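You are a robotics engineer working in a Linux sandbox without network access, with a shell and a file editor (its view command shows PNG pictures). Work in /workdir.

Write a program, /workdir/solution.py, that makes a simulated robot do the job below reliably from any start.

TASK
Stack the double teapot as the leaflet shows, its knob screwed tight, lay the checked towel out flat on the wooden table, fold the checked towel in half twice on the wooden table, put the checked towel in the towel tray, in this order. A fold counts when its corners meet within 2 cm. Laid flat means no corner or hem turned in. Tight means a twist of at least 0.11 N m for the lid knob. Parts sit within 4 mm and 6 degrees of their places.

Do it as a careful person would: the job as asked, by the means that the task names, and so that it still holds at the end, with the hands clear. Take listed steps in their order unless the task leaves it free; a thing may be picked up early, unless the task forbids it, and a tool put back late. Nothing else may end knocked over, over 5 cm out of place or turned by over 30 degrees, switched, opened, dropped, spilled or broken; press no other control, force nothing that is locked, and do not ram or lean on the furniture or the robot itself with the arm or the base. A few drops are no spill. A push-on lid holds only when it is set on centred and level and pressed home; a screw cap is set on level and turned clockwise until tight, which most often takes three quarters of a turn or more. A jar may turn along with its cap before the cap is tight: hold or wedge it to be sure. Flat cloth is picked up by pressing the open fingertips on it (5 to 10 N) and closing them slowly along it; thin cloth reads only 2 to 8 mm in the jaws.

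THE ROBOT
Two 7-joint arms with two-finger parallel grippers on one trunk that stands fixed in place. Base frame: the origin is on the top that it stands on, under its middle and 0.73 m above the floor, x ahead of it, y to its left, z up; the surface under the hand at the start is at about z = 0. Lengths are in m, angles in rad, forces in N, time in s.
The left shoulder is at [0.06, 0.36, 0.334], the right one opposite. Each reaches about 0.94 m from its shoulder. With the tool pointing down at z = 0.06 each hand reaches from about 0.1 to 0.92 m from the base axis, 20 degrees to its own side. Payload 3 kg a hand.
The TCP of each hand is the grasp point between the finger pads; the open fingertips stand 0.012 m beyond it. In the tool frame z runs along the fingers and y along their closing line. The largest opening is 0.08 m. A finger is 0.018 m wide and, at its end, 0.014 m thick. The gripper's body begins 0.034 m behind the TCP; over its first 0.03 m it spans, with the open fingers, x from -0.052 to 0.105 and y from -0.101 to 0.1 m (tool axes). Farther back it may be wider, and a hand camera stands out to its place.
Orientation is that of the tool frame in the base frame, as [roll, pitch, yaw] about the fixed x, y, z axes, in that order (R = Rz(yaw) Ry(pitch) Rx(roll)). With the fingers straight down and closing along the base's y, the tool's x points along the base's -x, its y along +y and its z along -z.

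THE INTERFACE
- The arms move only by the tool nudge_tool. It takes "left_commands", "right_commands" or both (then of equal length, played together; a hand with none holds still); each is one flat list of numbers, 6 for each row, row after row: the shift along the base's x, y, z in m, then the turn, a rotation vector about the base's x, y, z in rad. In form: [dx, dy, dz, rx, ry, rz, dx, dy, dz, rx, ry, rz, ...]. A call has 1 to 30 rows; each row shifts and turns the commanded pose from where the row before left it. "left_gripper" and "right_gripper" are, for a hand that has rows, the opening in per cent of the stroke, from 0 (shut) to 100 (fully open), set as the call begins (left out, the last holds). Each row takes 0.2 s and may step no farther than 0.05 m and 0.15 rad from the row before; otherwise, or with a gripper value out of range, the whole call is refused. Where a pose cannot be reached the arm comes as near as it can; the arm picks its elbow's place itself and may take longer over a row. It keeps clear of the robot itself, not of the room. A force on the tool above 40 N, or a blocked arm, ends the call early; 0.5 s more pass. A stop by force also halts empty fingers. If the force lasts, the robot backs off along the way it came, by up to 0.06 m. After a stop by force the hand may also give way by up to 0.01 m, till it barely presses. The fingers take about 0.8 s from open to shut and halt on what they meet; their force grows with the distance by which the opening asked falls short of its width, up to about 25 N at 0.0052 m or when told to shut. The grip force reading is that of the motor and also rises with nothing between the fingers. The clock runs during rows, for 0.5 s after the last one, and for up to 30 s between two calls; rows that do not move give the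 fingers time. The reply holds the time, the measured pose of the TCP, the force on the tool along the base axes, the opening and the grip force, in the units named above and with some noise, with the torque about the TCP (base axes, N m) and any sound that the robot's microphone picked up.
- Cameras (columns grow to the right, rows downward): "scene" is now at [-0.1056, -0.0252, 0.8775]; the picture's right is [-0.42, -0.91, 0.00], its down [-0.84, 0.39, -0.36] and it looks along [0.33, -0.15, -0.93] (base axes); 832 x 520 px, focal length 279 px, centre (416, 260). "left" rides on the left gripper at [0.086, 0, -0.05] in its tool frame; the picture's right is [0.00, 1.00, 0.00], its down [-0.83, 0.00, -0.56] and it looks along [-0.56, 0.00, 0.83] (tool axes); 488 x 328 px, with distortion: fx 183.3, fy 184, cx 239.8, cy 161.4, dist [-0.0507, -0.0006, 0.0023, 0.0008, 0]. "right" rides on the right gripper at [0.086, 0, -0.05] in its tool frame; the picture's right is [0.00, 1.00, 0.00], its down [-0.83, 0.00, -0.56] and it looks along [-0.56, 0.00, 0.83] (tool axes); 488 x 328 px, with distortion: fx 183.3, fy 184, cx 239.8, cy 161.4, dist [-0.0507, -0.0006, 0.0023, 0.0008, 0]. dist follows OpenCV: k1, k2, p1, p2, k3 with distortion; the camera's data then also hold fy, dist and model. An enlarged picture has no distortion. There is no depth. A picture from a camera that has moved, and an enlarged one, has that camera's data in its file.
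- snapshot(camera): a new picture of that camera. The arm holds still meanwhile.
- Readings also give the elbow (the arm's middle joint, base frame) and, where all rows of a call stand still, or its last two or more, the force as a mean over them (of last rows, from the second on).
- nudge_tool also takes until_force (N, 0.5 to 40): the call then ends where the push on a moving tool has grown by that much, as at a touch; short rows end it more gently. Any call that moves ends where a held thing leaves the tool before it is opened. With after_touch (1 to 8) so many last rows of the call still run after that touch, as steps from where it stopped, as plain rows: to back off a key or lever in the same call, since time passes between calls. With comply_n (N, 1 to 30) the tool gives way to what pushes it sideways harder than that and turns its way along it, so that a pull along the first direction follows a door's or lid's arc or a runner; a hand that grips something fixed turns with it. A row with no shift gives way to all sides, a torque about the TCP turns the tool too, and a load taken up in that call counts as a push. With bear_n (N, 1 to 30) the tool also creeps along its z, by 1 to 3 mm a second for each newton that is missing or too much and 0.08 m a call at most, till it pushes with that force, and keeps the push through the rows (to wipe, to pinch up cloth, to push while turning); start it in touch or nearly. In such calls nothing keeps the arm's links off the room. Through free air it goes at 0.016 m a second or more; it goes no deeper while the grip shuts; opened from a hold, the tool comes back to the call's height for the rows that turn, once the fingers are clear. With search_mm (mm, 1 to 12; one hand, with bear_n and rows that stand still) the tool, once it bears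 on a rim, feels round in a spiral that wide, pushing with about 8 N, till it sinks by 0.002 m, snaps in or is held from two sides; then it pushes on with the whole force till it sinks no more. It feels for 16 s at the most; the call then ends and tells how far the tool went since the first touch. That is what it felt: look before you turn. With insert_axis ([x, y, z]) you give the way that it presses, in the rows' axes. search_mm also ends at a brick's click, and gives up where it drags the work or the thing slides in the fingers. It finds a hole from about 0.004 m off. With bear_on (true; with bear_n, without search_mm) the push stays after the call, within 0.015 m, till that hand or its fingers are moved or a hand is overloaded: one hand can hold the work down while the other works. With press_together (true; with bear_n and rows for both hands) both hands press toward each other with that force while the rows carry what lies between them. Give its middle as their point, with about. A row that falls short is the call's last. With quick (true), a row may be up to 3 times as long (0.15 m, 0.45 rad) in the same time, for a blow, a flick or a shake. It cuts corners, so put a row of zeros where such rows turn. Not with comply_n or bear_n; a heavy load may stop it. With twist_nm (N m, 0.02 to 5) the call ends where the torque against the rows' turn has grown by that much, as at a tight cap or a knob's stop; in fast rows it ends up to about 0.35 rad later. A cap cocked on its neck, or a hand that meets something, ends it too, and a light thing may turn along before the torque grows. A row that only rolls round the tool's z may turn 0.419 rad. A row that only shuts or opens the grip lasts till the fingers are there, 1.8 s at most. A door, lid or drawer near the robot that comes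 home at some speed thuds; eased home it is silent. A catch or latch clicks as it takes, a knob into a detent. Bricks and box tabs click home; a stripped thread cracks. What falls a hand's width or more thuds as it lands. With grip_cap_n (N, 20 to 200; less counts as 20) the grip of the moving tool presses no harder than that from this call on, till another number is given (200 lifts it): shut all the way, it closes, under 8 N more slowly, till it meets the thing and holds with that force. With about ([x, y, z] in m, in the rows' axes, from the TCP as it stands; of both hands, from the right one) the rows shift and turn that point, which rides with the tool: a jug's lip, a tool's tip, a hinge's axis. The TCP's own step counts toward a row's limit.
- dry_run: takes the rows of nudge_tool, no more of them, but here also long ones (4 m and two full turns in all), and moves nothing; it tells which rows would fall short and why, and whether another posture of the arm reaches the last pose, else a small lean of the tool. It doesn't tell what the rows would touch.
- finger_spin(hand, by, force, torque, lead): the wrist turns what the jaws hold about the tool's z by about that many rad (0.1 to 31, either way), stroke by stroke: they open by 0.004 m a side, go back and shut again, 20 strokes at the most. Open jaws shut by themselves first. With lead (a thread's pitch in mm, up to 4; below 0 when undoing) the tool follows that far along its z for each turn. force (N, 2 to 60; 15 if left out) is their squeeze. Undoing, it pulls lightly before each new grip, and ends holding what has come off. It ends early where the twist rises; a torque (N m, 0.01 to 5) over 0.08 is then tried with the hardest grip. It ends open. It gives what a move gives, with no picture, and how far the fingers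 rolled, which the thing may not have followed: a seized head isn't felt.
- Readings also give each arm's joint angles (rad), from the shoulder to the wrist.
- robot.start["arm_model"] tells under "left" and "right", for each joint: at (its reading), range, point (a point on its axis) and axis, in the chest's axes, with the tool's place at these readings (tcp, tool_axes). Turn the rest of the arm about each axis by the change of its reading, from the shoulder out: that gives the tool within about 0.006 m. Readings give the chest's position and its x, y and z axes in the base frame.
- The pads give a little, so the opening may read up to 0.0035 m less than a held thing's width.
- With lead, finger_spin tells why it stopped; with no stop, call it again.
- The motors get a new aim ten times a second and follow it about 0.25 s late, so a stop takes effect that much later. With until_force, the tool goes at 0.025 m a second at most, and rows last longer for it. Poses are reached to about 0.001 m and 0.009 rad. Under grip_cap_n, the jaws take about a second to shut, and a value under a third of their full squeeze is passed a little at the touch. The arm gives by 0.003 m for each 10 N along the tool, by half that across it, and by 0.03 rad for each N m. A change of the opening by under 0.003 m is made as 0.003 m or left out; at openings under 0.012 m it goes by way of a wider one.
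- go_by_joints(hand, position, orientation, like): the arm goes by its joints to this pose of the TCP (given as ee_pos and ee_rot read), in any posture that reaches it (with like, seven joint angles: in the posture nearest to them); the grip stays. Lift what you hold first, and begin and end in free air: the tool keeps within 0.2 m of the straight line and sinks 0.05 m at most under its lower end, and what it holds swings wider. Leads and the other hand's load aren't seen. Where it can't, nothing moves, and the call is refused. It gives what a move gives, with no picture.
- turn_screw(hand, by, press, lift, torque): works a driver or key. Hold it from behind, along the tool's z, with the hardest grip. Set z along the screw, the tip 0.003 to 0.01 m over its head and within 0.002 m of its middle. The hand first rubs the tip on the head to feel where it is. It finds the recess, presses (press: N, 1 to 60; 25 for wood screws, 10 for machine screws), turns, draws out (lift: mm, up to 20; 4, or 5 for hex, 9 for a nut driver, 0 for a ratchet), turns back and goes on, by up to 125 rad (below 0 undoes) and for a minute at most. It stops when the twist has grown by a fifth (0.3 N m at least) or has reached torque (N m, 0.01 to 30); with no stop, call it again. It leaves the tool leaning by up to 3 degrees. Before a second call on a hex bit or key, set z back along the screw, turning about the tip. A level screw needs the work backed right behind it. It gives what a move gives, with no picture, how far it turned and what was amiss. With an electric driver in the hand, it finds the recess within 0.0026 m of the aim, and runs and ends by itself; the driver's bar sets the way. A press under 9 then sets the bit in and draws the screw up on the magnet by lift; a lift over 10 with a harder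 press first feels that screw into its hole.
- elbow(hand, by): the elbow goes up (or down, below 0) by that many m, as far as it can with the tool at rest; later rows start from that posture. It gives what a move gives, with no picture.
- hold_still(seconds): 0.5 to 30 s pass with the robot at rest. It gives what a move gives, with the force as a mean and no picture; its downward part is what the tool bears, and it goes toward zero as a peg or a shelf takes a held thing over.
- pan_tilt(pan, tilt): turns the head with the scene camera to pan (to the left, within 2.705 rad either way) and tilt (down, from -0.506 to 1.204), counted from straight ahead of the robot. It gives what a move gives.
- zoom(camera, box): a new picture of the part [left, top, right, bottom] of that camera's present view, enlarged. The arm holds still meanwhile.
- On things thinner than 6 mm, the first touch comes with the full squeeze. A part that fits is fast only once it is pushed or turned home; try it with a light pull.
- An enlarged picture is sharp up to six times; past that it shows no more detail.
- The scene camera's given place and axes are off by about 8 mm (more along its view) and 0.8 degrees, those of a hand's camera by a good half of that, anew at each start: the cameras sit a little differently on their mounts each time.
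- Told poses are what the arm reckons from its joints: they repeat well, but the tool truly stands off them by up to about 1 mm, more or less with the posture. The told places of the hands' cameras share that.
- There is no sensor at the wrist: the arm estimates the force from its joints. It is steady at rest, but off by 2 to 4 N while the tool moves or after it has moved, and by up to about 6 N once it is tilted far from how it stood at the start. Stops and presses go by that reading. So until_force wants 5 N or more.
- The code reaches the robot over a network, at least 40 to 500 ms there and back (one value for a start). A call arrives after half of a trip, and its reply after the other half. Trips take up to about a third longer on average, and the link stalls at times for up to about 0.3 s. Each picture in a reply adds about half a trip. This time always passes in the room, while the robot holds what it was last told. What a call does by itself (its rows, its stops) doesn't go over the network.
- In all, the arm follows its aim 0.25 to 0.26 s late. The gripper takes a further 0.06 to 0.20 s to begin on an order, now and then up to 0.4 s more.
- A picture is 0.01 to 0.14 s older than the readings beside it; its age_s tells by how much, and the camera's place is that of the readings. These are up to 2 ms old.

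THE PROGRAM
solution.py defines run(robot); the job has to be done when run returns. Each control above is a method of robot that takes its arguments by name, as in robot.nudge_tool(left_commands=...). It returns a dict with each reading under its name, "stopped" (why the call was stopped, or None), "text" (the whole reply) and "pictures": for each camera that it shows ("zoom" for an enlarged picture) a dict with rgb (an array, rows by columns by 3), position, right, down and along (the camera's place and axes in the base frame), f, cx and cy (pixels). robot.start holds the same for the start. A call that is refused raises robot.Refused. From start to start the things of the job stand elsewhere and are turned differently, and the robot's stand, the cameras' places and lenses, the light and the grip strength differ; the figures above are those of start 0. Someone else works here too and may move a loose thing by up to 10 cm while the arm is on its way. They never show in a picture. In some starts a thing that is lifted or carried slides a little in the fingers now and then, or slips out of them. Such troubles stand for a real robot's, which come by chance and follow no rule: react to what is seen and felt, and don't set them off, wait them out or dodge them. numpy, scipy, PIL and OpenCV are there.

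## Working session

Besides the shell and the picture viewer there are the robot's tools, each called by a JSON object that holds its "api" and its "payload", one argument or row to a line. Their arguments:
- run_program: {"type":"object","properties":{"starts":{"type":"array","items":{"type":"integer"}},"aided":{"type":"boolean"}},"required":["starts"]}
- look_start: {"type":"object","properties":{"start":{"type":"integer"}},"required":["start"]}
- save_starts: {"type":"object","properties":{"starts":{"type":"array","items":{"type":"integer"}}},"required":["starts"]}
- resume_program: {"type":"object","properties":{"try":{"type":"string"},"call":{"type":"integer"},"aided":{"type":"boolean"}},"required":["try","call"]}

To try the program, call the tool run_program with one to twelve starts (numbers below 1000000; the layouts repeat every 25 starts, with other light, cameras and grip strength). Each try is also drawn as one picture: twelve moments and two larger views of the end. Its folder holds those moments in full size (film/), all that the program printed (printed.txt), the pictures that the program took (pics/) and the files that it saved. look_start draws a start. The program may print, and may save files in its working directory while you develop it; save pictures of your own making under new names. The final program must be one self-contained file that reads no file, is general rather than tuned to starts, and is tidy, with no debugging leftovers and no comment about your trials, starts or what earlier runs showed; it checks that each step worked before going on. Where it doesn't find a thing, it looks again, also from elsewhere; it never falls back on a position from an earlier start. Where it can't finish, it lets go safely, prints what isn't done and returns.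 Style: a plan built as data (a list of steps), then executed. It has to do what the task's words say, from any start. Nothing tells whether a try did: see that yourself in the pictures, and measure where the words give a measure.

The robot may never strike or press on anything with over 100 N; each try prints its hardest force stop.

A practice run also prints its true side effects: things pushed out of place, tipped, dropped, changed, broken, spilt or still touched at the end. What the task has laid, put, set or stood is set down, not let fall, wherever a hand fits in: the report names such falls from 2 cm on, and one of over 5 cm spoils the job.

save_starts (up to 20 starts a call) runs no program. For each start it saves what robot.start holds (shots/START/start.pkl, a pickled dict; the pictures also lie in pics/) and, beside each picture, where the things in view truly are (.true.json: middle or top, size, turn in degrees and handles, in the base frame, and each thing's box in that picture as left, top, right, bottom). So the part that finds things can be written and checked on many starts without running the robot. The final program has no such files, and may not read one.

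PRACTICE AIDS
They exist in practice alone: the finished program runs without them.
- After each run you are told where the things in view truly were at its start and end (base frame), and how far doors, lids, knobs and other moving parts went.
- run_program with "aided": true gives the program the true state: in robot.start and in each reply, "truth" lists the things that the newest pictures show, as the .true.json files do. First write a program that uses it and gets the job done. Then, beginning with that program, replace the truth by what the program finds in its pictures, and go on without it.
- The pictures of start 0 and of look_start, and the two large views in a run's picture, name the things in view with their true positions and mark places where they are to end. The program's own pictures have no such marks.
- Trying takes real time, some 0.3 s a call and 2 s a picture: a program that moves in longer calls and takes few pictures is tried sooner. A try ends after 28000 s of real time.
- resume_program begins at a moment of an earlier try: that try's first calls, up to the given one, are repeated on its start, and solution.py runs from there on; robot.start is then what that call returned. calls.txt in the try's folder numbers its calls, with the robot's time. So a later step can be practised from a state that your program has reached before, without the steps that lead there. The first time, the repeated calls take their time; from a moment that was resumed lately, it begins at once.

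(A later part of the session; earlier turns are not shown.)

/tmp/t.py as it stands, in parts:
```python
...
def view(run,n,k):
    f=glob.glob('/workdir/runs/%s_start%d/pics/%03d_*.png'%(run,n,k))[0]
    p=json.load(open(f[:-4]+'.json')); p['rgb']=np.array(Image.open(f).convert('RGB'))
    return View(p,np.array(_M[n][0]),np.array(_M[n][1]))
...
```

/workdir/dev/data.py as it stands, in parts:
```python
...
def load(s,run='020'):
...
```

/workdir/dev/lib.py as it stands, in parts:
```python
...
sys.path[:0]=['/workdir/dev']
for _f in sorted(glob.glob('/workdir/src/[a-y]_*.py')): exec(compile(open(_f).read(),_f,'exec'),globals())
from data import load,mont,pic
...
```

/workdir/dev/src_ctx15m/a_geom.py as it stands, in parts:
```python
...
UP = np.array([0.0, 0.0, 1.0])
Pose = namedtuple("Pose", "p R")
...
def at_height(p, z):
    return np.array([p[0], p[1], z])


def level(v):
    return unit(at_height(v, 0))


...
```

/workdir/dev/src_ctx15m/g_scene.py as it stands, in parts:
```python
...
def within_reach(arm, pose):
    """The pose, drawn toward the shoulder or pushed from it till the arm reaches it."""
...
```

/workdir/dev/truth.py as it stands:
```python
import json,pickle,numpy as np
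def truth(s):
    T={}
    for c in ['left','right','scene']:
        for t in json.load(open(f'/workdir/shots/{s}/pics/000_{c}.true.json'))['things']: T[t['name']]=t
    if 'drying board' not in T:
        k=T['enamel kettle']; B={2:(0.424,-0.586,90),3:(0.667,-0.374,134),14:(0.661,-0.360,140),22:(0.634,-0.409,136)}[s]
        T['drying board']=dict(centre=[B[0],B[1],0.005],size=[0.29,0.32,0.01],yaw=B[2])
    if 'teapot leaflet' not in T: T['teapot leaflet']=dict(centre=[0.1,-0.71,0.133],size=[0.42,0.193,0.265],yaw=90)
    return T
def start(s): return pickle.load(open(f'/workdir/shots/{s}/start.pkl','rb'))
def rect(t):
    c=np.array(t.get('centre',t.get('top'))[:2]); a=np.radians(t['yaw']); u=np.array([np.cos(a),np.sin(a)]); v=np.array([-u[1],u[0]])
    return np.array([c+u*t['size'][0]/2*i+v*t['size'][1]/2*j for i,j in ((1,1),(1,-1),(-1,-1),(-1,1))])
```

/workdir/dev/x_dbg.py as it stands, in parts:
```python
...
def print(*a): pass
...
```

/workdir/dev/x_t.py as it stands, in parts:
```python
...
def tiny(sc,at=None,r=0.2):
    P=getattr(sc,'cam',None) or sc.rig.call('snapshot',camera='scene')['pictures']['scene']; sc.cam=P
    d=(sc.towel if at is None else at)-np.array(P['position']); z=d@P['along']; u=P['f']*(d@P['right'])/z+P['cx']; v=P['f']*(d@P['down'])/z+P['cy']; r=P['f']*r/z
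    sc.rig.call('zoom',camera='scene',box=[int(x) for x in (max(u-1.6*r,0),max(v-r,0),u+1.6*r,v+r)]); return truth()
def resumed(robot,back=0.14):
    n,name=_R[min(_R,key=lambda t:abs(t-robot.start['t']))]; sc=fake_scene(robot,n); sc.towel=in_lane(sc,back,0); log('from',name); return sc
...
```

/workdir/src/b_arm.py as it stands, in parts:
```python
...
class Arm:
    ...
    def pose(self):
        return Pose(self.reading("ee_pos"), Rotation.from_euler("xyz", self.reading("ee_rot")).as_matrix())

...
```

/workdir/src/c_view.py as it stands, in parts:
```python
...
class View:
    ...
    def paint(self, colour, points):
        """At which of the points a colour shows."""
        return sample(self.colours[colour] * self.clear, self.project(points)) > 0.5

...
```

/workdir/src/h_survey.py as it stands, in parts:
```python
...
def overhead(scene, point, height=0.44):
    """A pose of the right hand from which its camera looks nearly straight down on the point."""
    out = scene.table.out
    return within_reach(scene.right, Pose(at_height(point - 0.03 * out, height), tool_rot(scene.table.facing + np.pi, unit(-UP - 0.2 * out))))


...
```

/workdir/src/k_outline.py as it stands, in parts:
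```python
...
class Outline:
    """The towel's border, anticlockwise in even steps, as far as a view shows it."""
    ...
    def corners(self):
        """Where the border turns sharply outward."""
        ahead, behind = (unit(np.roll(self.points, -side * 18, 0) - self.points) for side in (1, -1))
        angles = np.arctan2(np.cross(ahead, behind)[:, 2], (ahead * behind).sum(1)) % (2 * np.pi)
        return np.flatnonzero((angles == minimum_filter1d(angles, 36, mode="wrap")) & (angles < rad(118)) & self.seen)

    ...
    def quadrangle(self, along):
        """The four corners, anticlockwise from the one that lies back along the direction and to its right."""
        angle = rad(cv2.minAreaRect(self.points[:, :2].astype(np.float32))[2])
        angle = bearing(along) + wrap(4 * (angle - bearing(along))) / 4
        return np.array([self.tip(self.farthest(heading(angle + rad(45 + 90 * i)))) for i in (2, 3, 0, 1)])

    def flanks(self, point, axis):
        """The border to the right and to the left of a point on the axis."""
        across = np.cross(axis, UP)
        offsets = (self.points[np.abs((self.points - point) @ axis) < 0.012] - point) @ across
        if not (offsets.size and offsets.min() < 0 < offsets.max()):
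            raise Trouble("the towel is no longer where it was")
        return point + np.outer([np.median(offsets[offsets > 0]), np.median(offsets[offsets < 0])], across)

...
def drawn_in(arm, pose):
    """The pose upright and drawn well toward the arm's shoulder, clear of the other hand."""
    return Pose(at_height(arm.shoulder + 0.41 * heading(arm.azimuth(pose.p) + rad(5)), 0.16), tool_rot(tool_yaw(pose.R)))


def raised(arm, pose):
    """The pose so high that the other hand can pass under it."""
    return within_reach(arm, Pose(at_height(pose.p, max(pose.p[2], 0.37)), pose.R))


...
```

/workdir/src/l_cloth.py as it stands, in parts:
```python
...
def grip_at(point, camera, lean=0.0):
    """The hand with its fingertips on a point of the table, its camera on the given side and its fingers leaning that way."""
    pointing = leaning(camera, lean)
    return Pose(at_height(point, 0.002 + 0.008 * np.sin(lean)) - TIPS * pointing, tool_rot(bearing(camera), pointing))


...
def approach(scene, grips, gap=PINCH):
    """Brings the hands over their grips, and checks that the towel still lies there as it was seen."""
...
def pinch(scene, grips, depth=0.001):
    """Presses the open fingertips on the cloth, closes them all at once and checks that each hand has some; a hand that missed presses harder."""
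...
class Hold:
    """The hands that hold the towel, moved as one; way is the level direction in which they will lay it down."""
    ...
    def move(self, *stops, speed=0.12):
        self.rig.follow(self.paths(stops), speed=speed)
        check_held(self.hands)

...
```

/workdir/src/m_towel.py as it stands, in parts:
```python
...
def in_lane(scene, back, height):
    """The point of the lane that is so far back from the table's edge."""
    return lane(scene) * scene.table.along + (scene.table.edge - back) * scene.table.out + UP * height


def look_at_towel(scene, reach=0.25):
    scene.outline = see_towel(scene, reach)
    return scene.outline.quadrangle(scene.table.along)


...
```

```bash
cd /workdir; cat dev/x_e.py; cat dev/points.txt | tail -12; ./mx dev/x_w.py; cat dev/x_whole.py; cat dev/x_tr.py; cat dev/x_dbg.py
```

```text
def run(robot):
    sc=resumed(robot,0.22); carry_out(sc,[Step(f.__name__,f,(),1) for f in (fold_once,fold_twice,turn_about,put_in_tray)])
100:31:299
108:31:329
112:112:249 112:105:249 112:119:254 112:104:297
095:5:39 095:12:40
119:5:25 119:6:26
120:5:49
123:5:78
120:5:38
124:5:91
136:5:42 136:5:51
139:5:56
152:2:46 152:22:26 152:6:26 152:23:28 152:9:26 152:15:27 152:0:48 152:5:26
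import json
_D={}
def rec(sc,label,**k):
    if 'checked towel' not in _TR: return
    T=sc.table; B=np.array([T.along,T.out,UP]).T; f=lambda p:np.round(1000*np.asarray(p)@B,1).tolist()
    _D.setdefault(label,[]).append(dict(C=f(truth()),top=_TR['checked towel']['top_z'],l=f(sc.left.pose.p),r=f(sc.right.pose.p),g=[sc.left.gap,sc.right.gap],c=_N[0],t=sc.rig.state['t'],**{a:f(b) for a,b in k.items()})); json.dump(_D,open('data.json','w'))
def stage(sc,label):
    if label!='free': sc.right.rig.call('zoom',camera='right',box=[0,0,488,328])
    rec(sc,label)
    if label=='free': C=truth(); log('  TRAY',spread(C),ts(C-C[2]*[1,1,0]),_TR['checked towel']['top_z'],'c%d'%_N[0])
def seen(sc,corner): sc.corner=corner; rec(sc,'seen',corner=corner)
def chosen(spared,lean):
    if spared or lean not in (20,35,45): log('  drape',spared,lean)
_wrap('look_at_towel',lambda r,sc,*a:rec(sc,'look',quad=r))
def _surveyed(r,sc):
    json.dump([sc.right.mount.tolist(),sc.right.wood.tolist()],open('mount.json','w'))
    bad=[k.name+_err(k,p) for k,p in sc.things.items() if _NAMES[k.name] in _TR and norm(carry(p,k.centre)-_TR[_NAMES[k.name]]['centre'])>0.012]
    if bad: log('  survey',*bad)
_trouble_with2=trouble_with; _T=[0]
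class Stop(Exception): pass
def trouble_with(scene,name,action,*a):
    t=_trouble_with2(scene,name,action,*a)
    if t is None and name=='find the things': _surveyed(None,scene)
    if t is not None and ('towel' in name):
        _T[0]+=1
        if _T[0]>4: raise Stop
    return t
_run=run
def run(robot):
    try: _run(robot)
    except Stop: pass
def tr(p):
    sc=_S[0]; x=sc.tray.R[:,0]*np.sign(sc.tray.R[:,0]@sc.table.along); return str((1000*(p-sc.tray.p)@np.array([x,np.cross(UP,x),UP]).T).round().astype(int).tolist()).replace(' ','')
_stage0=stage
def stage(sc,label):
    _stage0(sc,label)
    if sc.tray is not None and 'checked towel' in _TR and label.split()[0] in ('scooped','up','in','put','free'):
        C=truth(); log(' ',label,spread(C),*(('c2',tr(C[2])) if label in('free',) else ()),*(('t%.0f'%(1000*_TR['checked towel']['top_z']),) if label=='put' else ()))


# ---- development tracing
import time as _time, traceback as _tb
np.set_printoptions(precision=4, suppress=True, linewidth=170)
VERBOSE = 0
def print(*a): pass
_JL = open('joints.txt','w'); _LOG = open('log.txt', 'w'); _S = []; _TR = {}
_NAMES = dict(kettle='enamel kettle', teapot='enamel teapot', strainer='tea strainer', lid='teapot lid', knob='lid knob', collar='knob collar')
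def log(*a):
    __import__('builtins').print('%.0f' % float(_S[0].rig.state['t']) if _S else '', *a, file=_LOG, flush=True)
def _mm(v): return '(' + ' '.join('%.1f' % (1000 * x) for x in v) + ')'
def _err(kind, pose):
    t = _TR.get(_NAMES[kind.name])
    if not t: return ''
    d = carry(pose, kind.centre) - t['centre']
    if kind.limbs: d += heading(rad(t['yaw'])) * (0.003 if kind is TEAPOT else 0.0017)
    return 'err' + _mm(d) + ' tilt %.0f/%s' % (np.degrees(tilt_of(pose)), t['tilt'])
_Scene_init = Scene.__init__
def _init(self, robot):
    if 'arm_model' not in robot.start:
        robot.start['arm_model'] = {'left': {'point': [[0.06, 0.36, 0]]}, 'right': {'point': [[0.06, -0.36, 0]]}}; robot.start['chest position'] = [0, 0, 0.334]
    _Scene_init(self, robot); _S.append(self)
Scene.__init__ = _init
_call = Rig.call; _N = [0, 0]
def _traced_call(self, control, **kw):
    r = _call(self, control, **kw); _N[0] += 1; _N[1] += control == 'zoom'
    if 'right_joint angles' in r: __import__('builtins').print(_N[0],*np.round(np.r_[r['left_joint angles'],r['right_joint angles'],r['left_ee_pos'],r['right_ee_pos'],r['left_elbow'],r['right_elbow'],r['left_finger_gap']*10,r['right_finger_gap']*10,r['left_wrist_force'][2],r['right_wrist_force'][2]],3),file=_JL,flush=True)
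    for t in r.get('truth') or []: _TR[t['name']] = t
    extra = [x for x in r['text'].split('\n') if 'heard' in x or 'short' in x or 'reach' in x]
    if r['stopped'] and 'limit at 40' in r['stopped']: log('   spike',r['stopped'][8:28],_N[0])
    elif (r['stopped'] and 'as was asked' not in r['stopped']) or extra: log('   call', _N[0], str(r['stopped'])[8:80], [x[:5] + x[x.rfind('(row'):][:75] for x in extra], r.get('right_ee_pos'))
    return r
Rig.call = _traced_call
def _wrap(name, show):
    f = globals()[name]
    def g(*a, **k):
        t0 = _time.process_time(); r = f(*a, **k); m = show(r, *a, **k)
        if m: log(name, m, '[c%d p%d %.1fs]' % (_N[0], _N[1], _time.process_time() - t0))
        return r
    globals()[name] = g
if 0: _wrap('fit', lambda r, kind, poses, views, span, rise=1, *a, **k: None if span == 0.015 or span == 0.016 else '%s %.2f %s %s' % (kind.name, r[0], _mm(r[1].p), _err(kind, r[1])))
if 0: _wrap('calibrate', lambda r, s: _mm(s.right.mount))
if 0: _wrap('detect', lambda r, kind, *a: kind.name + str([(round(float(q), 2), p.p[:2].round(3).tolist()) for q, p in r]))
if VERBOSE: _wrap('choose_grasp', lambda r, s, kind, pose, things, leans=0, *a, **k: None if leans == (0,) else kind.name + (' None' if r is None else ' lean %.0f tilt %.0f roll %.0f' % (np.degrees(angle_between(-r.R[:, 2], pose.R[:, 2])), np.degrees(angle_between(r.R[:, 2], -UP)), np.degrees(s.right.roll(r)))))
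if VERBOSE: _wrap('pick', lambda r, s, kind, tool: 'gap %.4f' % s.right.gap)
if VERBOSE: _wrap('feel_way', lambda r, arm, g, *a, **k: '%s dz %.1f' % (r, 1000 * (arm.pose.p[2] - g.p[2])))
if VERBOSE: _wrap('set_down', lambda r, s, g: _mm(s.right.pose.p))
if VERBOSE: _wrap('seen_in_hand', lambda r, s, v: _err(s.right.load.kind, compose(s.right.pose, s.right.load.pose)))
_trouble_with = trouble_with
def trouble_with(scene, name, action, *a):
    t0 = _N[0]; t = _trouble_with(scene, name, action, *a)
    if t is not None: log('TROUBLE', name[:22], '|', str(t)[:90], 'c%d-%d' % (t0, _N[0]))
    elif name not in ('backing off', 'letting go'): _OK.append('%s c%d' % (name.split()[2 if name.startswith('put the') or name.startswith('set') else 0], _N[0])); _done(scene, name)
    return t
_OK = []
def _done(scene, name):
    if name.startswith('screw') or name.endswith('the tray'): log('ok', *_OK); _OK.clear()
_allows = Rig.allows
def _traced_allows(self, paths): _N[0] += 1; return _allows(self, paths)
Rig.allows = _traced_allows
```

{"api": "resume_program", "payload": {
  "try": "152_start6",
  "call": 26,
  "aided": true
}}

```text
start 6: the program ran to its end; ended at 86 s after 8 calls; force stops 0; side effects: none; picture: runs/155_start6/film.png
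truly, at the start (base frame, m): enamel kettle middle [0.559, -0.315, 0.06], turned 45.0 degrees; enamel teapot middle [0.746, -0.462, 0.045], turned 141.0 degrees; tea strainer middle [0.779, -0.324, 0.038], turned -160.0 degrees; teapot lid middle [0.716, -0.271, 0.03], turned 135.0 degrees; knob collar middle [0.638, -0.092, 0.004], turned 46.0 degrees; lid knob middle [0.743, -0.208, 0.01], turned -8.0 degrees; checked towel middle [0.325, -0.135, 0.01], its own corners [[0.512, -0.127, 0.001], [0.317, 0.065, 0.001], [0.323, -0.143, 0.013], [0.317, -0.34, 0.002]], 60% lying open; wooden table top [0.265, -0.251, 0.0], turned 135.0 degrees; towel tray top [0.171, 0.154, 0.004], turned 120.0 degrees; teapot leaflet middle [0.456, -0.608, 0.133], turned 137.0 degrees; drying board middle [0.622, -0.339, 0.005], turned 135.0 degrees
truly, at the end (base frame, m): enamel kettle middle [0.559, -0.315, 0.06], turned 45.0 degrees; enamel teapot middle [0.746, -0.462, 0.045], turned 141.0 degrees; tea strainer middle [0.779, -0.324, 0.038], turned -160.0 degrees; teapot lid middle [0.716, -0.271, 0.03], turned 135.0 degrees; knob collar middle [0.638, -0.092, 0.004], turned 46.0 degrees; lid knob middle [0.743, -0.208, 0.01], turned -8.0 degrees; checked towel middle [0.382, -0.095, 0.001], its own corners [[0.422, 0.158, 0.001], [0.144, -0.123, 0.001], [0.339, -0.335, 0.001], [0.616, -0.057, 0.001]], 100% lying open; wooden table top [0.265, -0.251, 0.0], turned 135.0 degrees; towel tray top [0.171, 0.154, 0.004], turned 120.0 degrees; towel tray middle [0.171, 0.154, 0.015], turned 120.0 degrees
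```

```bash
cd /workdir; cat runs/155_start6/log.txt; dev/jj 155_start6 1 9; cat s2; cat sm
```

```text
71 from 152:6:26
78   see 0.1142 [290 388 290 410] mis 18 c5 open 1.0 top 0.007 z [1 1]
84    call 6  ['left (row 19: the arm would meet the other arm; short by 0.017 m and 0.07 rad)'] [0.3486, -0.1195, 0.3653]
84 TROUBLE fold_once | the left arm falls short c0-6
86    call 8  ['left (row 1: the arm would meet the other arm; short by 0.007 m and 0.0 rad)'] [0.3486, -0.1195, 0.3653]
86 TROUBLE backing off | the left arm falls short c6-8
1 L -0.2 -0.1 -0.2 2.7 -0.0 0.5 -0.1 [-74,684,160] el[-199,351,656] g79.9 R 0.2 -0.5 0.5 2.4 0.2 1.4 -0.3 [331,163,364] el[218,-257,648] g79.9
2 L -0.2 -0.1 -0.2 2.7 -0.0 0.5 -0.1 [-74,684,160] el[-199,351,656] g79.9 R 0.2 -0.5 0.5 2.4 0.2 1.4 -0.3 [331,163,370] el[218,-259,647] g79.9
3 L -0.2 -0.1 -0.1 2.6 -0.0 0.7 0.0 [-21,700,200] el[-193,347,656] g79.9 R 0.2 -0.5 0.5 2.4 0.2 1.4 -0.3 [331,163,370] el[217,-258,647] g79.9
4 L -0.2 -0.1 -0.1 2.6 -0.0 0.7 0.0 [-21,700,200] el[-193,347,656] g79.9 R 0.2 -0.5 0.5 2.4 0.2 1.4 -0.3 [331,163,365] el[218,-257,648] g79.9
6 L 0.6 -0.1 0.5 2.7 0.1 0.5 -1.1 [191,206,163] el[-161,272,656] g50.0 R 0.2 -0.5 0.5 2.4 0.2 1.4 -0.3 [332,162,365] el[218,-257,648] g79.9
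7 L 0.6 -0.1 0.5 2.7 0.1 0.5 -1.1 [191,206,163] el[-160,272,656] g64.8 R 0.2 -0.5 0.5 2.4 0.2 1.4 -0.3 [332,162,365] el[218,-257,648] g79.9
8 L 0.6 -0.1 0.5 2.7 0.1 0.5 -1.1 [191,206,163] el[-160,272,656] g64.8 R 0.2 -0.5 0.5 2.4 0.2 1.4 -0.3 [332,162,365] el[218,-257,648] g79.9
#!/bin/bash
for r in "$@"; do /workdir/sm $r 175 | sed 's/see \.03[0-9]* \[[ 0-9]*\] mis [0-9]* //g; s/ z \[[ 0-9]*\]//g; s/ e[0-9][0-9][0-9]//g' | grep .; done
#!/bin/bash
# sm RUN [width]: compact logs
/workdir/lg $1 ${2:-140} | grep -v "spike" | sed 's/ (F[-0-9]* z[-0-9.]*)//g; s/ the towel out flat//; s/the towel //g; s/ open \([0-9.]*\) top / o\1 t/; s/  */ /g; s/ok the c[0-9]* that.*tight c/STACK c/; s/ok things.* screw c/STACK c/;s/TROUBLE/!!/; s/ hem \[[-0-9,]*\]//; s/see 0\./see ./' | grep -v "^[0-9]* ok [a-z]* c[0-9]*$" | awk '/^--/{printf "\n%s: ",substr($2,10); next}{sub(/^[0-9]+ /,""); printf "%s; ",$0}'; echo
```

```bash
cd /workdir; cat > dev/sub.py <<'E'
def sub(f,a,b):
    f='/workdir/src/'+f+'.py' if '/' not in f else f
    s=open(f).read(); assert s.count(a)==1,(f,a[:60],s.count(a)); open(f,'w').write(s.replace(a,b))
E
cat > /tmp/e.py <<'E'
import sys; sys.path.insert(0,'/workdir/dev'); from sub import sub
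sub('k_outline','''def raised(arm, pose):
    """The pose so high that the other hand can pass under it."""
    return within_reach(arm, Pose(at_height(pose.p, max(pose.p[2], 0.37)), pose.R))
''','''def giving_way(scene):
    """A pose of the right hand that lets the left one swing past."""
    return overhead(scene, in_lane(scene, 0.15, 0) + 0.15 * scene.table.along, 0.42)
''')
sub('k_outline','raised(right, right.pose)','giving_way(scene)')
sub('l_cloth','''[(left, drawn_in(left, above[left])), (right, raised(right, above[right]))] + moves''','''[(right, giving_way(scene)), (left, drawn_in(left, above[left]))] + moves''')
E
python /tmp/e.py; ./mx dev/x_w.py
```

```text
(no output)
```

{"api": "resume_program", "payload": {
  "try": "152_start6",
  "call": 26,
  "aided": true
}}

```text
start 6: the program ran to its end; ended at 367 s after 145 calls; force stops 0; side effects: none; picture: runs/156_start6/film.png
truly, at the start (base frame, m): enamel kettle middle [0.559, -0.315, 0.06], turned 45.0 degrees; enamel teapot middle [0.746, -0.462, 0.045], turned 141.0 degrees; tea strainer middle [0.779, -0.324, 0.038], turned -160.0 degrees; teapot lid middle [0.716, -0.271, 0.03], turned 135.0 degrees; knob collar middle [0.638, -0.092, 0.004], turned 46.0 degrees; lid knob middle [0.743, -0.208, 0.01], turned -8.0 degrees; checked towel middle [0.325, -0.135, 0.01], its own corners [[0.512, -0.127, 0.001], [0.317, 0.065, 0.001], [0.323, -0.143, 0.013], [0.317, -0.34, 0.002]], 60% lying open; wooden table top [0.265, -0.251, 0.0], turned 135.0 degrees; towel tray top [0.171, 0.154, 0.004], turned 120.0 degrees; teapot leaflet middle [0.456, -0.608, 0.133], turned 137.0 degrees; drying board middle [0.622, -0.339, 0.005], turned 135.0 degrees
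truly, at the end (base frame, m): enamel kettle middle [0.559, -0.315, 0.06], turned 45.0 degrees; enamel teapot middle [0.746, -0.462, 0.045], turned 141.0 degrees; tea strainer middle [0.779, -0.324, 0.038], turned -160.0 degrees; teapot lid middle [0.716, -0.271, 0.03], turned 135.0 degrees; knob collar middle [0.638, -0.092, 0.004], turned 46.0 degrees; lid knob middle [0.743, -0.208, 0.01], turned -8.0 degrees; checked towel middle [0.42, -0.019, 0.016], its own corners [[0.436, 0.097, 0.007], [0.434, 0.093, 0.005], [0.44, 0.095, 0.005], [0.454, 0.081, 0.008]], 21% lying open; wooden table top [0.265, -0.251, 0.0], turned 135.0 degrees; towel tray top [0.352, 0.002, 0.004], turned 131.0 degrees; towel tray middle [0.352, 0.002, 0.015], turned 131.0 degrees; drying board middle [0.622, -0.339, 0.005], turned 135.0 degrees
```

```bash
cd /workdir; cat runs/156_start6/log.txt; dev/jj 156_start6 6 30
```

```text
71 from 152:6:26
79   see 0.1144 [288 388 289 403] mis 14 c5 open 1.0 top 0.007 z [1 1]
79 TROUBLE fold_once | the towel is not lying flat c0-5
88   see 0.1143 [289 386 284 408] mis 16 c11 open 1.0 top 0.007 z [1 1]
88 TROUBLE put_in_tray | the towel is not neatly folded twice c5-11
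88 TROUBLE turn_about | the towel is not neatly folded twice c11-11
88 TROUBLE fold_twice | the towel is not neatly folded once c11-11
120   pinch r 3.0 (F0 z1.2) l 2.6 (F1 z0.6)
148   see 0.0585 [147 406 160 402] mis 11 c35 F1 [26,6,-2] [0,7,-1] e413
162   slide [1,53,0]
165   see 0.0579 [146 400 163 396] mis 11 c43 F1 [26,5,-4] [0,6,-1] e413
204   see 0.0309 [150 202 157 207] mis 8 c64 F2 27 [[5,4,3],[-1,5,1],[0,0,2],[-22,1,6]] z24
226   slide [-90,89,0]
230   see 0.0300 [154 203 150 196] mis 9 c77 F2 26 [[-6,-3,3],[-1,-5,1],[0,0,2],[21,-3,5]] z24
236   see 0.0301 [154 204 150 195] mis 9 c81 F2 26 [[-6,-3,3],[-1,-5,1],[0,0,2],[21,-3,5]] z24
249   slide [18,30,0]
252   see 0.0302 [154 201 149 197] mis 10 c89 F2 26 [[-6,-4,3],[0,-6,1],[0,0,2],[21,1,5]] z25
266   slide [0,57,0]
269   see 0.0297 [155 190 165 195] mis 8 c97 F2 26 [[-6,-3,-1],[1,-6,-7],[0,0,-4],[21,2,1]] z26
316 TROUBLE fold_once | the towel is not lying flat c119-119
320    call 122  ['right(row 5: the arm would meet the other arm; short by 0.004 m and 0.0 rad)'] [0.1517, 0.1278, 0.3227]
320   see 0.0300 [156 199 150 200] mis 11 c123 F2 27 [[-7,-1,7],[-1,-6,5],[0,0,6],[20,-7,10]] z28
337   slide [284,35,0]
341   see 0.0251 [135 211 142 177] mis 16 c131 F2 23 [[-4,0,7],[-3,-4,5],[0,0,5],[19,-2,8]] z49
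353   slide [30,6,0]
356   see 0.0250 [119 198 139 187] mis 12 c139 F2 24 [[-4,-1,7],[-3,-6,5],[0,0,5],[20,0,8]] z68
361 TROUBLE put_in_tray | the towel is no longer where it was c119-141
6 L -0.2 -0.1 -0.1 2.6 -0.0 0.7 0.0 [-22,699,200] el[-193,347,656] g79.9 R 0.3 -0.2 0.8 2.0 0.2 1.5 0.2 [133,229,420] el[239,-197,655] g79.9
8 L -0.2 -0.1 -0.1 2.6 -0.0 0.7 0.0 [-22,699,200] el[-193,347,656] g79.9 R 0.1 -0.4 0.5 2.4 0.2 1.3 -0.3 [339,173,320] el[228,-236,652] g79.9
10 L -0.2 -0.1 -0.1 2.6 -0.0 0.7 0.0 [-22,699,200] el[-193,347,656] g79.9 R 0.1 -0.5 0.4 2.1 0.1 1.6 -0.3 [339,173,460] el[223,-250,650] g79.9
12 L -0.2 -0.1 -0.1 2.6 -0.0 0.7 0.0 [-22,699,200] el[-193,347,656] g79.9 R 0.0 -0.1 0.4 2.0 -0.0 1.5 -0.4 [481,233,420] el[298,-167,658] g50.0
13 L 0.7 -0.1 0.5 2.7 0.1 0.5 -1.3 [170,147,160] el[-165,262,655] g50.0 R 0.0 -0.1 0.4 2.0 -0.0 1.5 -0.4 [481,233,420] el[298,-168,658] g50.0
14 L 0.7 -0.1 0.5 2.7 0.1 0.5 -1.3 [170,147,160] el[-165,262,655] g50.0 R 0.3 0.6 0.4 2.0 -0.4 0.6 0.2 [336,391,64] el[375,25,545] g50.0
15 L 0.9 0.6 0.4 2.0 -0.4 0.6 -0.9 [334,26,64] el[34,243,542] g50.0 R 0.3 0.6 0.4 2.0 -0.4 0.6 0.2 [337,390,64] el[376,24,545] g50.0
17 L 0.9 0.7 0.3 2.0 -0.4 0.6 -0.8 [335,25,40] el[44,240,529] g50.0 R 0.4 0.7 0.4 2.0 -0.4 0.6 0.2 [336,391,39] el[379,35,531] g50.0
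18 L 0.9 0.7 0.3 2.0 -0.4 0.6 -0.8 [334,26,40] el[44,240,529] g50.0 R 0.4 0.7 0.3 1.9 -0.4 0.5 0.2 [336,391,15] el[380,46,516] g50.0
19 L 0.9 0.7 0.3 2.0 -0.4 0.6 -0.8 [334,26,40] el[44,240,529] g50.0 R 0.4 0.7 0.3 1.9 -0.4 0.5 0.2 [336,391,15] el[380,46,516] g50.0
20 L 0.9 0.7 0.3 1.9 -0.4 0.5 -0.8 [335,25,15] el[54,237,514] g50.0 R 0.4 0.7 0.3 1.9 -0.4 0.5 0.2 [336,391,15] el[380,46,516] g50.0
21 L 0.9 0.7 0.3 1.9 -0.4 0.5 -0.8 [335,25,15] el[54,237,513] g50.0 R 0.4 0.7 0.3 1.9 -0.4 0.5 0.2 [336,391,15] el[380,46,516] g50.0
22 L 0.9 0.7 0.3 1.9 -0.4 0.5 -0.8 [335,25,14] el[54,237,513] g2.6 R 0.4 0.7 0.3 1.9 -0.4 0.5 0.2 [335,392,15] el[379,47,516] g3.0
23 L 0.9 0.7 0.3 1.9 -0.4 0.5 -0.8 [334,26,25] el[50,240,520] g2.6 R 0.4 0.7 0.3 2.0 -0.4 0.5 0.2 [336,391,27] el[378,42,523] g3.0
24 L 0.8 0.4 0.5 2.0 -0.3 0.8 -1.0 [334,46,169] el[-18,264,595] g2.6 R 0.3 0.5 0.5 1.9 -0.3 0.8 0.1 [336,411,171] el[362,-11,583] g3.0
26 L 0.9 0.7 0.3 1.7 -0.6 0.6 -0.8 [467,13,165] el[37,235,535] g2.6 R 0.3 0.4 0.2 2.0 -0.6 0.8 0.2 [467,380,166] el[365,-24,592] g3.0
27 L 1.2 0.6 -0.0 2.1 -0.9 0.1 -0.2 [311,14,45] el[9,190,550] g2.6 R 0.6 0.6 0.2 2.0 -0.8 0.7 0.6 [310,380,46] el[326,39,541] g3.0
28 L 1.4 0.6 -0.2 2.2 -1.0 0.1 -0.1 [281,13,18] el[3,164,541] g2.6 R 0.7 0.7 0.2 1.9 -0.8 0.7 0.7 [280,380,18] el[314,54,523] g3.0
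29 L 1.4 0.6 -0.2 2.2 -1.0 0.1 -0.1 [281,14,25] el[1,170,546] g39.6 R 0.7 0.7 0.2 1.9 -0.8 0.7 0.7 [281,380,26] el[313,50,528] g40.0
30 L 1.2 0.4 0.1 2.3 -0.8 0.2 -0.3 [280,14,117] el[-41,219,601] g39.6 R 0.6 0.5 0.3 2.0 -0.7 0.8 0.6 [281,380,120] el[315,6,577] g40.0
```

```bash
cd /workdir; ls runs/156_start6/pics | grep png | head -12 | tr '\n' ' '; python - <<'E'
import json
d=json.load(open('/workdir/runs/156_start6/data.json'))
for x in d['look'][:3]: print(x['C'],x['quad'])
E
```

```text
038_zoom.png 044_zoom.png 047_zoom.png 049_zoom.png 052_zoom.png 059_zoom.png 083_zoom.png 086_zoom.png 093_zoom.png 096_zoom.png 106_zoom.png 109_zoom.png [[186.7, 410.1, 1.0], [188.8, 14.8, 1.0], [476.6, 2.8, 1.0], [475.9, 395.3, 1.0]] [[190.2, 13.1, 0.0], [478.5, 1.7, 0.0], [477.7, 389.9, 0.0], [189.6, 416.2, 0.0]]
[[186.7, 410.1, 1.0], [188.8, 14.8, 1.0], [476.6, 2.8, 1.0], [475.9, 395.3, 1.0]] [[189.9, 13.1, 0.0], [478.8, 2.5, 0.0], [477.2, 388.8, 0.0], [194.9, 420.7, 0.0]]
[[428.5, 396.0, 2.0], [416.5, 0.7, 1.0], [416.5, -6.4, 2.0], [402.3, 389.6, 4.0]] [[271.1, -12.8, 0.0], [417.9, -9.1, 0.0], [426.9, 396.3, 0.0], [266.7, 389.6, 0.0]]
```

```bash
cd /workdir; dev/rq 0.9 160,510,-30,440 156:6:38,44,47,52
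```

```text
6 38 [[191, 14], [479, 2], [478, 389], [190, 416]]
6 44 [[190, 13], [478, 2], [477, 390], [190, 419]]
6 47 [[191, 15], [341, -1], [429, 389], [198, 430]]
6 52 [[190, 14], [479, 2], [477, 390], [195, 421]]
```

View /workdir/pics/m0.png

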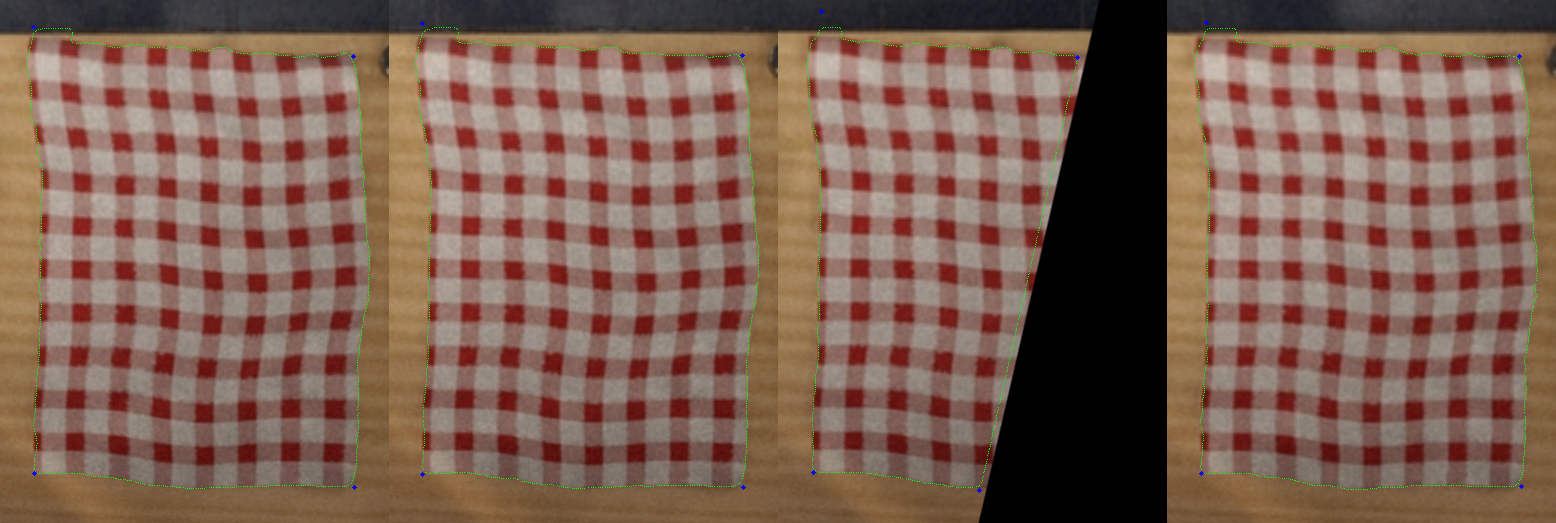

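```bash
cd /workdir; dev/rq 0.6 240,460,-30,440 156:6:83,93 153:2:94; python - <<'E'
import cv2
a=cv2.imread('/workdir/pics/m0.png'); cv2.imwrite('/workdir/pics/m0.png',a[:,:734])
E
ls runs/156_start6/film | head -20
```

```text
6 83 [[271, -12], [419, -9], [426, 397], [266, 389]]
6 93 [[275, 35], [421, 39], [429, 439], [266, 432]]
2 94 [[177, 193], [323, 193], [335, 503], [182, 503]]
00_71s.png
01_88s.png
02_102s.png
03_126s.png
04_141s.png
05_170s.png
06_190s.png
07_224s.png
08_249s.png
09_293s.png
10_328s.png
11_367s.png
```

View /workdir/pics/m0.png

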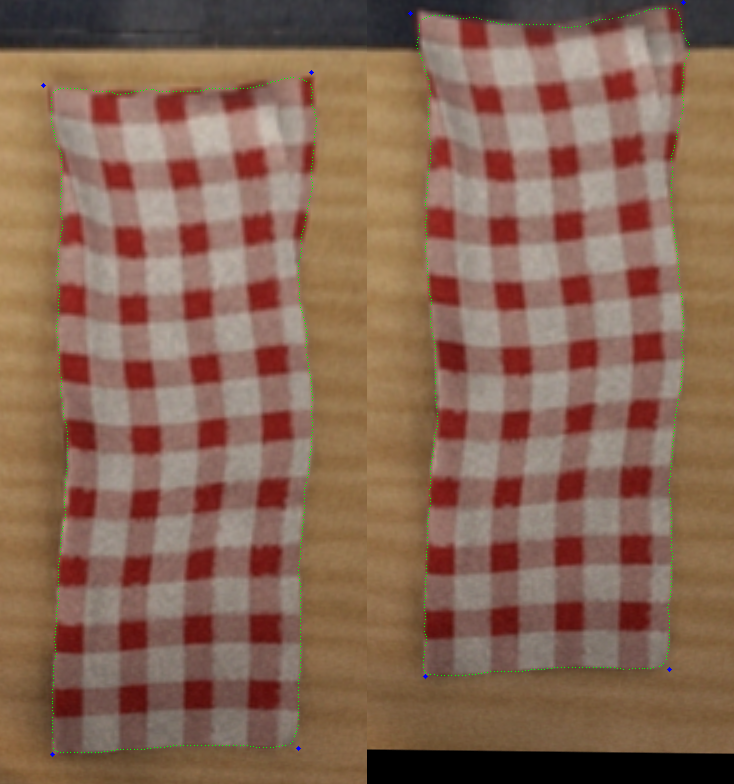

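```bash
cd /workdir; cat > dev/t_pe.py <<'E'
import json,glob,sys,numpy as np
sys.path.insert(0,'/workdir/dev')
from truth import truth
R=[]
for f in sorted(glob.glob('/workdir/runs/*/data.json')):
    run=f.split('/')[3]; st=int(run.split('start')[1])
    if int(run[:3])<int(sys.argv[1]): continue
    d=json.load(open(f)).get('look',[])
    try: J=np.loadtxt(f.replace('data.json','joints.txt'),ndmin=2)
    except Exception: continue
    a=np.radians(truth(st%25)['wooden table']['yaw']-90); B=np.array([[np.sin(a),-np.cos(a)],[np.cos(a),np.sin(a)]]).T
    for x,y in zip(d,d[1:]):
        A,C=np.array(x['C']),np.array(y['C']); n=np.linalg.norm
        if n(A[0]-A[3])>270 and n(A[0]-A[1])>370 and n(C[0]-C[3])<70 and n(C[0]-C[1])>350 and J.shape[1]>28:
            K=J[(J[:,0]>x['c'])&(J[:,0]<y['c'])]; K=K[(K[:,27]<0.1)&(K[:,28]<0.1)]
            if not len(K): continue
            P=np.array([K[0,15:17]@B,K[0,18:20]@B])*1000; ends=sorted([(0,3),(1,2)],key=lambda e:A[e[0],1]); o=[]
            for p,h,e in zip(P[np.argsort(P[:,1])],np.array(['l','r'])[np.argsort(P[:,1])],ends):
                e=sorted(e,key=lambda i:A[i,0]); m=A[e].mean(0); other=A[[i for i in range(4) if i not in e]].mean(0); mt=m[0]+(other[0]-m[0])*(p[1]-m[1])/(other[1]-m[1])
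                o.append('%s e%+.1f in%.0f g%.1f -> %+.0f,%+.0f'%(h,p[0]-mt,abs(p[1]-m[1]),K[0,27+(h=='r')]*100,*(C[e[0]]-C[e[1]])[:2]))
            print(run[:3],st,'|',o[0],'|',o[1])
E
python dev/t_pe.py 112
```

```text
136 5 | r e+2.6 in71 g2.1 -> -35,+39 | l e+2.3 in15 g2.9 -> -5,+12
138 5 | r e+1.7 in30 g2.7 -> +4,+21 | l e+1.7 in15 g0.0 -> -35,+23
139 5 | r e+1.8 in31 g2.1 -> +1,+13 | l e+1.7 in15 g2.9 -> -5,+12
148 0 | r e+2.4 in26 g2.4 -> +0,+14 | l e+2.8 in18 g3.0 -> -2,+16
148 1 | r e+5.0 in31 g2.8 -> +2,+18 | l e+3.8 in17 g2.8 -> -4,+21
148 15 | r e+1.3 in25 g2.5 -> +1,+16 | l e-1.3 in7 g2.8 -> -4,+16
148 17 | r e+3.7 in30 g2.2 -> +2,+16 | l e+7.3 in8 g2.9 -> -3,+17
148 23 | r e+0.1 in24 g2.2 -> +1,+13 | l e+13.2 in7 g2.6 -> -3,+16
148 3 | r e+0.0 in29 g2.3 -> -26,+24 | l e-1.6 in16 g3.5 -> -21,+17
148 5 | r e+2.4 in30 g2.7 -> +2,+12 | l e-0.6 in17 g2.9 -> -4,+13
148 9 | r e+3.4 in31 g1.7 -> -2,+17 | l e-0.8 in14 g3.1 -> -5,+13
151 15 | r e+7.3 in30 g2.3 -> +8,+11 | l e+4.9 in12 g2.8 -> +26,+9
151 18 | r e+0.0 in29 g2.3 -> +2,+15 | l e+1.8 in19 g3.1 -> -4,+14
151 23 | r e+6.5 in25 g1.9 -> -2,+18 | l e+3.7 in27 g3.0 -> -6,+16
151 3 | r e+1.8 in30 g2.3 -> +2,+14 | l e+0.6 in16 g2.7 -> -1,+14
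151 6 | r e+1.7 in28 g2.2 -> -7,+18 | l e-0.3 in16 g2.6 -> -6,+20
152 0 | r e+3.2 in30 g7.4 -> -4,+20 | l e+6.2 in17 g2.8 -> -25,+26
152 5 | r e+1.1 in28 g2.9 -> -24,+11 | l e+1.2 in14 g2.7 -> -2,+12
153 2 | l e+0.6 in18 g3.0 -> +3,+12 | r e+2.0 in15 g2.7 -> -2,+15
156 6 | l e+2.5 in17 g2.6 -> +0,+7 | r e+3.8 in11 g3.0 -> +26,+6
```

```bash
cd /workdir; cat > /tmp/e.py <<'E'
import sys; sys.path.insert(0,'/workdir/dev'); from sub import sub
sub('c_view','''    classes["whiteness"] =''','''    classes["lit"] = cloth & ((level > 0.55) | (red > 0.2))
    classes["whiteness"] =''')
sub('k_outline','''(view.paint("cloth", points) | view.paint("pale", points) & on_table)''','''(view.paint("lit", points) | (view.paint("cloth", points) | view.paint("pale", points)) & on_table)''')
sub('m_towel','''def fold_once(scene):''','''def crease_end(scene, first, second):
    """The point of the towel's long middle line just inside the hem that runs anticlockwise between two corners."""
    across = level(second - first)
    inward = np.cross(UP, across)
    middle = scene.outline.flanks((first + second) / 2 + 0.022 * inward, inward).mean(0)
    return scene.outline.flanks(middle, across)[0] + 0.017 * inward


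def fold_once(scene):''')
sub('m_towel','''    near, far = corners[:2].mean(0), corners[2:].mean(0)
    axis = level(far - near)
    grips = {scene.right: grip_at(far - 0.014 * axis, -axis), scene.left: grip_at(near + 0.018 * axis, axis)}
''','''    near, far = crease_end(scene, *corners[:2]), crease_end(scene, *corners[2:])
    axis = level(far - near)
    grips = {scene.right: grip_at(far, -axis), scene.left: grip_at(near, axis)}
''')
sub('m_towel','in_lane(scene, 0.02 + (far - hold.middle) @ axis, 0.018)','in_lane(scene, 0.036 + (far - hold.middle) @ axis, 0.018)')
E
python /tmp/e.py; cat > dev/pe <<'E'
#!/bin/bash
# pe gap e_near e_far
cat > /workdir/dev/x_e.py <<F
def run(robot):
    sc=resumed(robot,0.22); T=sc.table; look_at_towel(sc); C=truth(); q=sc.outline.quadrangle(T.along); P=[crease_end(sc,*q[:2]),crease_end(sc,*q[2:])]
    o=np.argsort(C@T.out); M=[C[o[:2]].mean(0),C[o[2:]].mean(0)]; axis=level(M[1]-M[0]); ac=np.cross(axis,UP); log('est',[round(1000*(p-m)@ac,1) for p,m in zip(P,M)])
    P=[p+(e/1000-(p-m)@ac)*ac for p,m,e in zip(P,M,($2,$3))]
    grips={sc.right:grip_at(P[1],-axis),sc.left:grip_at(P[0],axis)}; Outline.still_lies=lambda *a:True
    approach(sc,grips,$1/1000); pinch(sc,grips); e=[round(1000*(a.pose.p-m)@ac,1) for a,m in zip(sc.arms,M)]
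    h=Hold(sc,sc.arms,np.cross(UP,axis)); h.move((at_height(h.middle,0.19),h.way),speed=0.1); D=tiny(sc)
    r=[]
    for k in (o[:2],o[2:]): k=k[np.argsort(C[k]@ac)]; r.append(ts(D[k[1]]-D[k[0]]))
    log('gap $1 e',e,'hang',*r)
F
/workdir/mx dev/x_w.py
E
chmod +x dev/pe; dev/pe 50 5 -5
```

```text
(no output)
```

{"api": "resume_program", "payload": {
  "try": "152_start6",
  "call": 26,
  "aided": true
}}

```text
start 6: the program ran to its end; ended at 116 s after 19 calls; force stops 0; side effects: check towel is still touched; picture: runs/157_start6/film.png
truly, at the start (base frame, m): enamel kettle middle [0.559, -0.315, 0.06], turned 45.0 degrees; enamel teapot middle [0.746, -0.462, 0.045], turned 141.0 degrees; tea strainer middle [0.779, -0.324, 0.038], turned -160.0 degrees; teapot lid middle [0.716, -0.271, 0.03], turned 135.0 degrees; knob collar middle [0.638, -0.092, 0.004], turned 46.0 degrees; lid knob middle [0.743, -0.208, 0.01], turned -8.0 degrees; checked towel middle [0.325, -0.135, 0.01], its own corners [[0.512, -0.127, 0.001], [0.317, 0.065, 0.001], [0.323, -0.143, 0.013], [0.317, -0.34, 0.002]], 60% lying open; wooden table top [0.265, -0.251, 0.0], turned 135.0 degrees; towel tray top [0.171, 0.154, 0.004], turned 120.0 degrees; teapot leaflet middle [0.456, -0.608, 0.133], turned 137.0 degrees; drying board middle [0.622, -0.339, 0.005], turned 135.0 degrees
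truly, at the end (base frame, m): enamel kettle middle [0.559, -0.315, 0.06], turned 45.0 degrees; enamel teapot middle [0.746, -0.462, 0.045], turned 141.0 degrees; tea strainer middle [0.779, -0.324, 0.038], turned -160.0 degrees; teapot lid middle [0.716, -0.271, 0.03], turned 135.0 degrees; knob collar middle [0.638, -0.092, 0.004], turned 46.0 degrees; lid knob middle [0.743, -0.208, 0.01], turned -8.0 degrees; checked towel middle [0.379, -0.092, 0.11], its own corners [[0.52, 0.062, 0.046], [0.246, -0.223, 0.041], [0.246, -0.245, 0.047], [0.514, 0.043, 0.045]], 11% lying open; wooden table top [0.265, -0.251, 0.0], turned 135.0 degrees; towel tray top [0.171, 0.154, 0.004], turned 120.0 degrees; towel tray middle [0.171, 0.154, 0.015], turned 120.0 degrees; drying board middle [0.622, -0.339, 0.005], turned 135.0 degrees; teapot leaflet middle [0.456, -0.608, 0.133], turned 137.0 degrees
```

```bash
cd /workdir; cat runs/157_start6/log.txt; dev/pe 50 -5 5
```

```text
71 from 152:6:26
79   see 0.1142 [288 389 288 412] mis 19 c5 open 1.0 top 0.007 z [1 1]
79 est [np.float64(2.7), np.float64(-12.1)]
111   pinch r 3.0 (F2 z1.0) l 2.2 (F2 z0.8)
114 gap 50 e [np.float64(4.9), np.float64(-5.4)] hang [17,-16,5] [10,-17,-1]
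```

{"api": "resume_program", "payload": {
  "try": "152_start6",
  "call": 26,
  "aided": true
}}

```text
start 6: the program ran to its end; ended at 115 s after 19 calls; force stops 0; side effects: check towel is still touched; picture: runs/158_start6/film.png
truly, at the start (base frame, m): enamel kettle middle [0.559, -0.315, 0.06], turned 45.0 degrees; enamel teapot middle [0.746, -0.462, 0.045], turned 141.0 degrees; tea strainer middle [0.779, -0.324, 0.038], turned -160.0 degrees; teapot lid middle [0.716, -0.271, 0.03], turned 135.0 degrees; knob collar middle [0.638, -0.092, 0.004], turned 46.0 degrees; lid knob middle [0.743, -0.208, 0.01], turned -8.0 degrees; checked towel middle [0.325, -0.135, 0.01], its own corners [[0.512, -0.127, 0.001], [0.317, 0.065, 0.001], [0.323, -0.143, 0.013], [0.317, -0.34, 0.002]], 60% lying open; wooden table top [0.265, -0.251, 0.0], turned 135.0 degrees; towel tray top [0.171, 0.154, 0.004], turned 120.0 degrees; teapot leaflet middle [0.456, -0.608, 0.133], turned 137.0 degrees; drying board middle [0.622, -0.339, 0.005], turned 135.0 degrees
truly, at the end (base frame, m): enamel kettle middle [0.559, -0.315, 0.06], turned 45.0 degrees; enamel teapot middle [0.746, -0.462, 0.045], turned 141.0 degrees; tea strainer middle [0.779, -0.324, 0.038], turned -160.0 degrees; teapot lid middle [0.716, -0.271, 0.03], turned 135.0 degrees; knob collar middle [0.638, -0.092, 0.004], turned 46.0 degrees; lid knob middle [0.743, -0.208, 0.01], turned -8.0 degrees; checked towel middle [0.379, -0.092, 0.11], its own corners [[0.526, 0.048, 0.045], [0.236, -0.217, 0.057], [0.242, -0.234, 0.032], [0.529, 0.034, 0.048]], 11% lying open; wooden table top [0.265, -0.251, 0.0], turned 135.0 degrees; towel tray top [0.171, 0.154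, 0.004], turned 120.0 degrees; towel tray middle [0.171, 0.154, 0.015], turned 120.0 degrees; drying board middle [0.622, -0.339, 0.005], turned 135.0 degrees
```

```bash
cd /workdir; cat runs/158_start6/log.txt
```

```text
71 from 152:6:26
79   see 0.1143 [289 387 290 408] mis 15 c5 open 1.0 top 0.007 z [1 1]
79 est [np.float64(2.7), np.float64(32.1)]
111   pinch r 3.0 (F2 z0.9) l 3.0 (F2 z0.7)
114 gap 50 e [np.float64(-5.1), np.float64(5.3)] hang [14,-7,-26] [16,-8,3]
```

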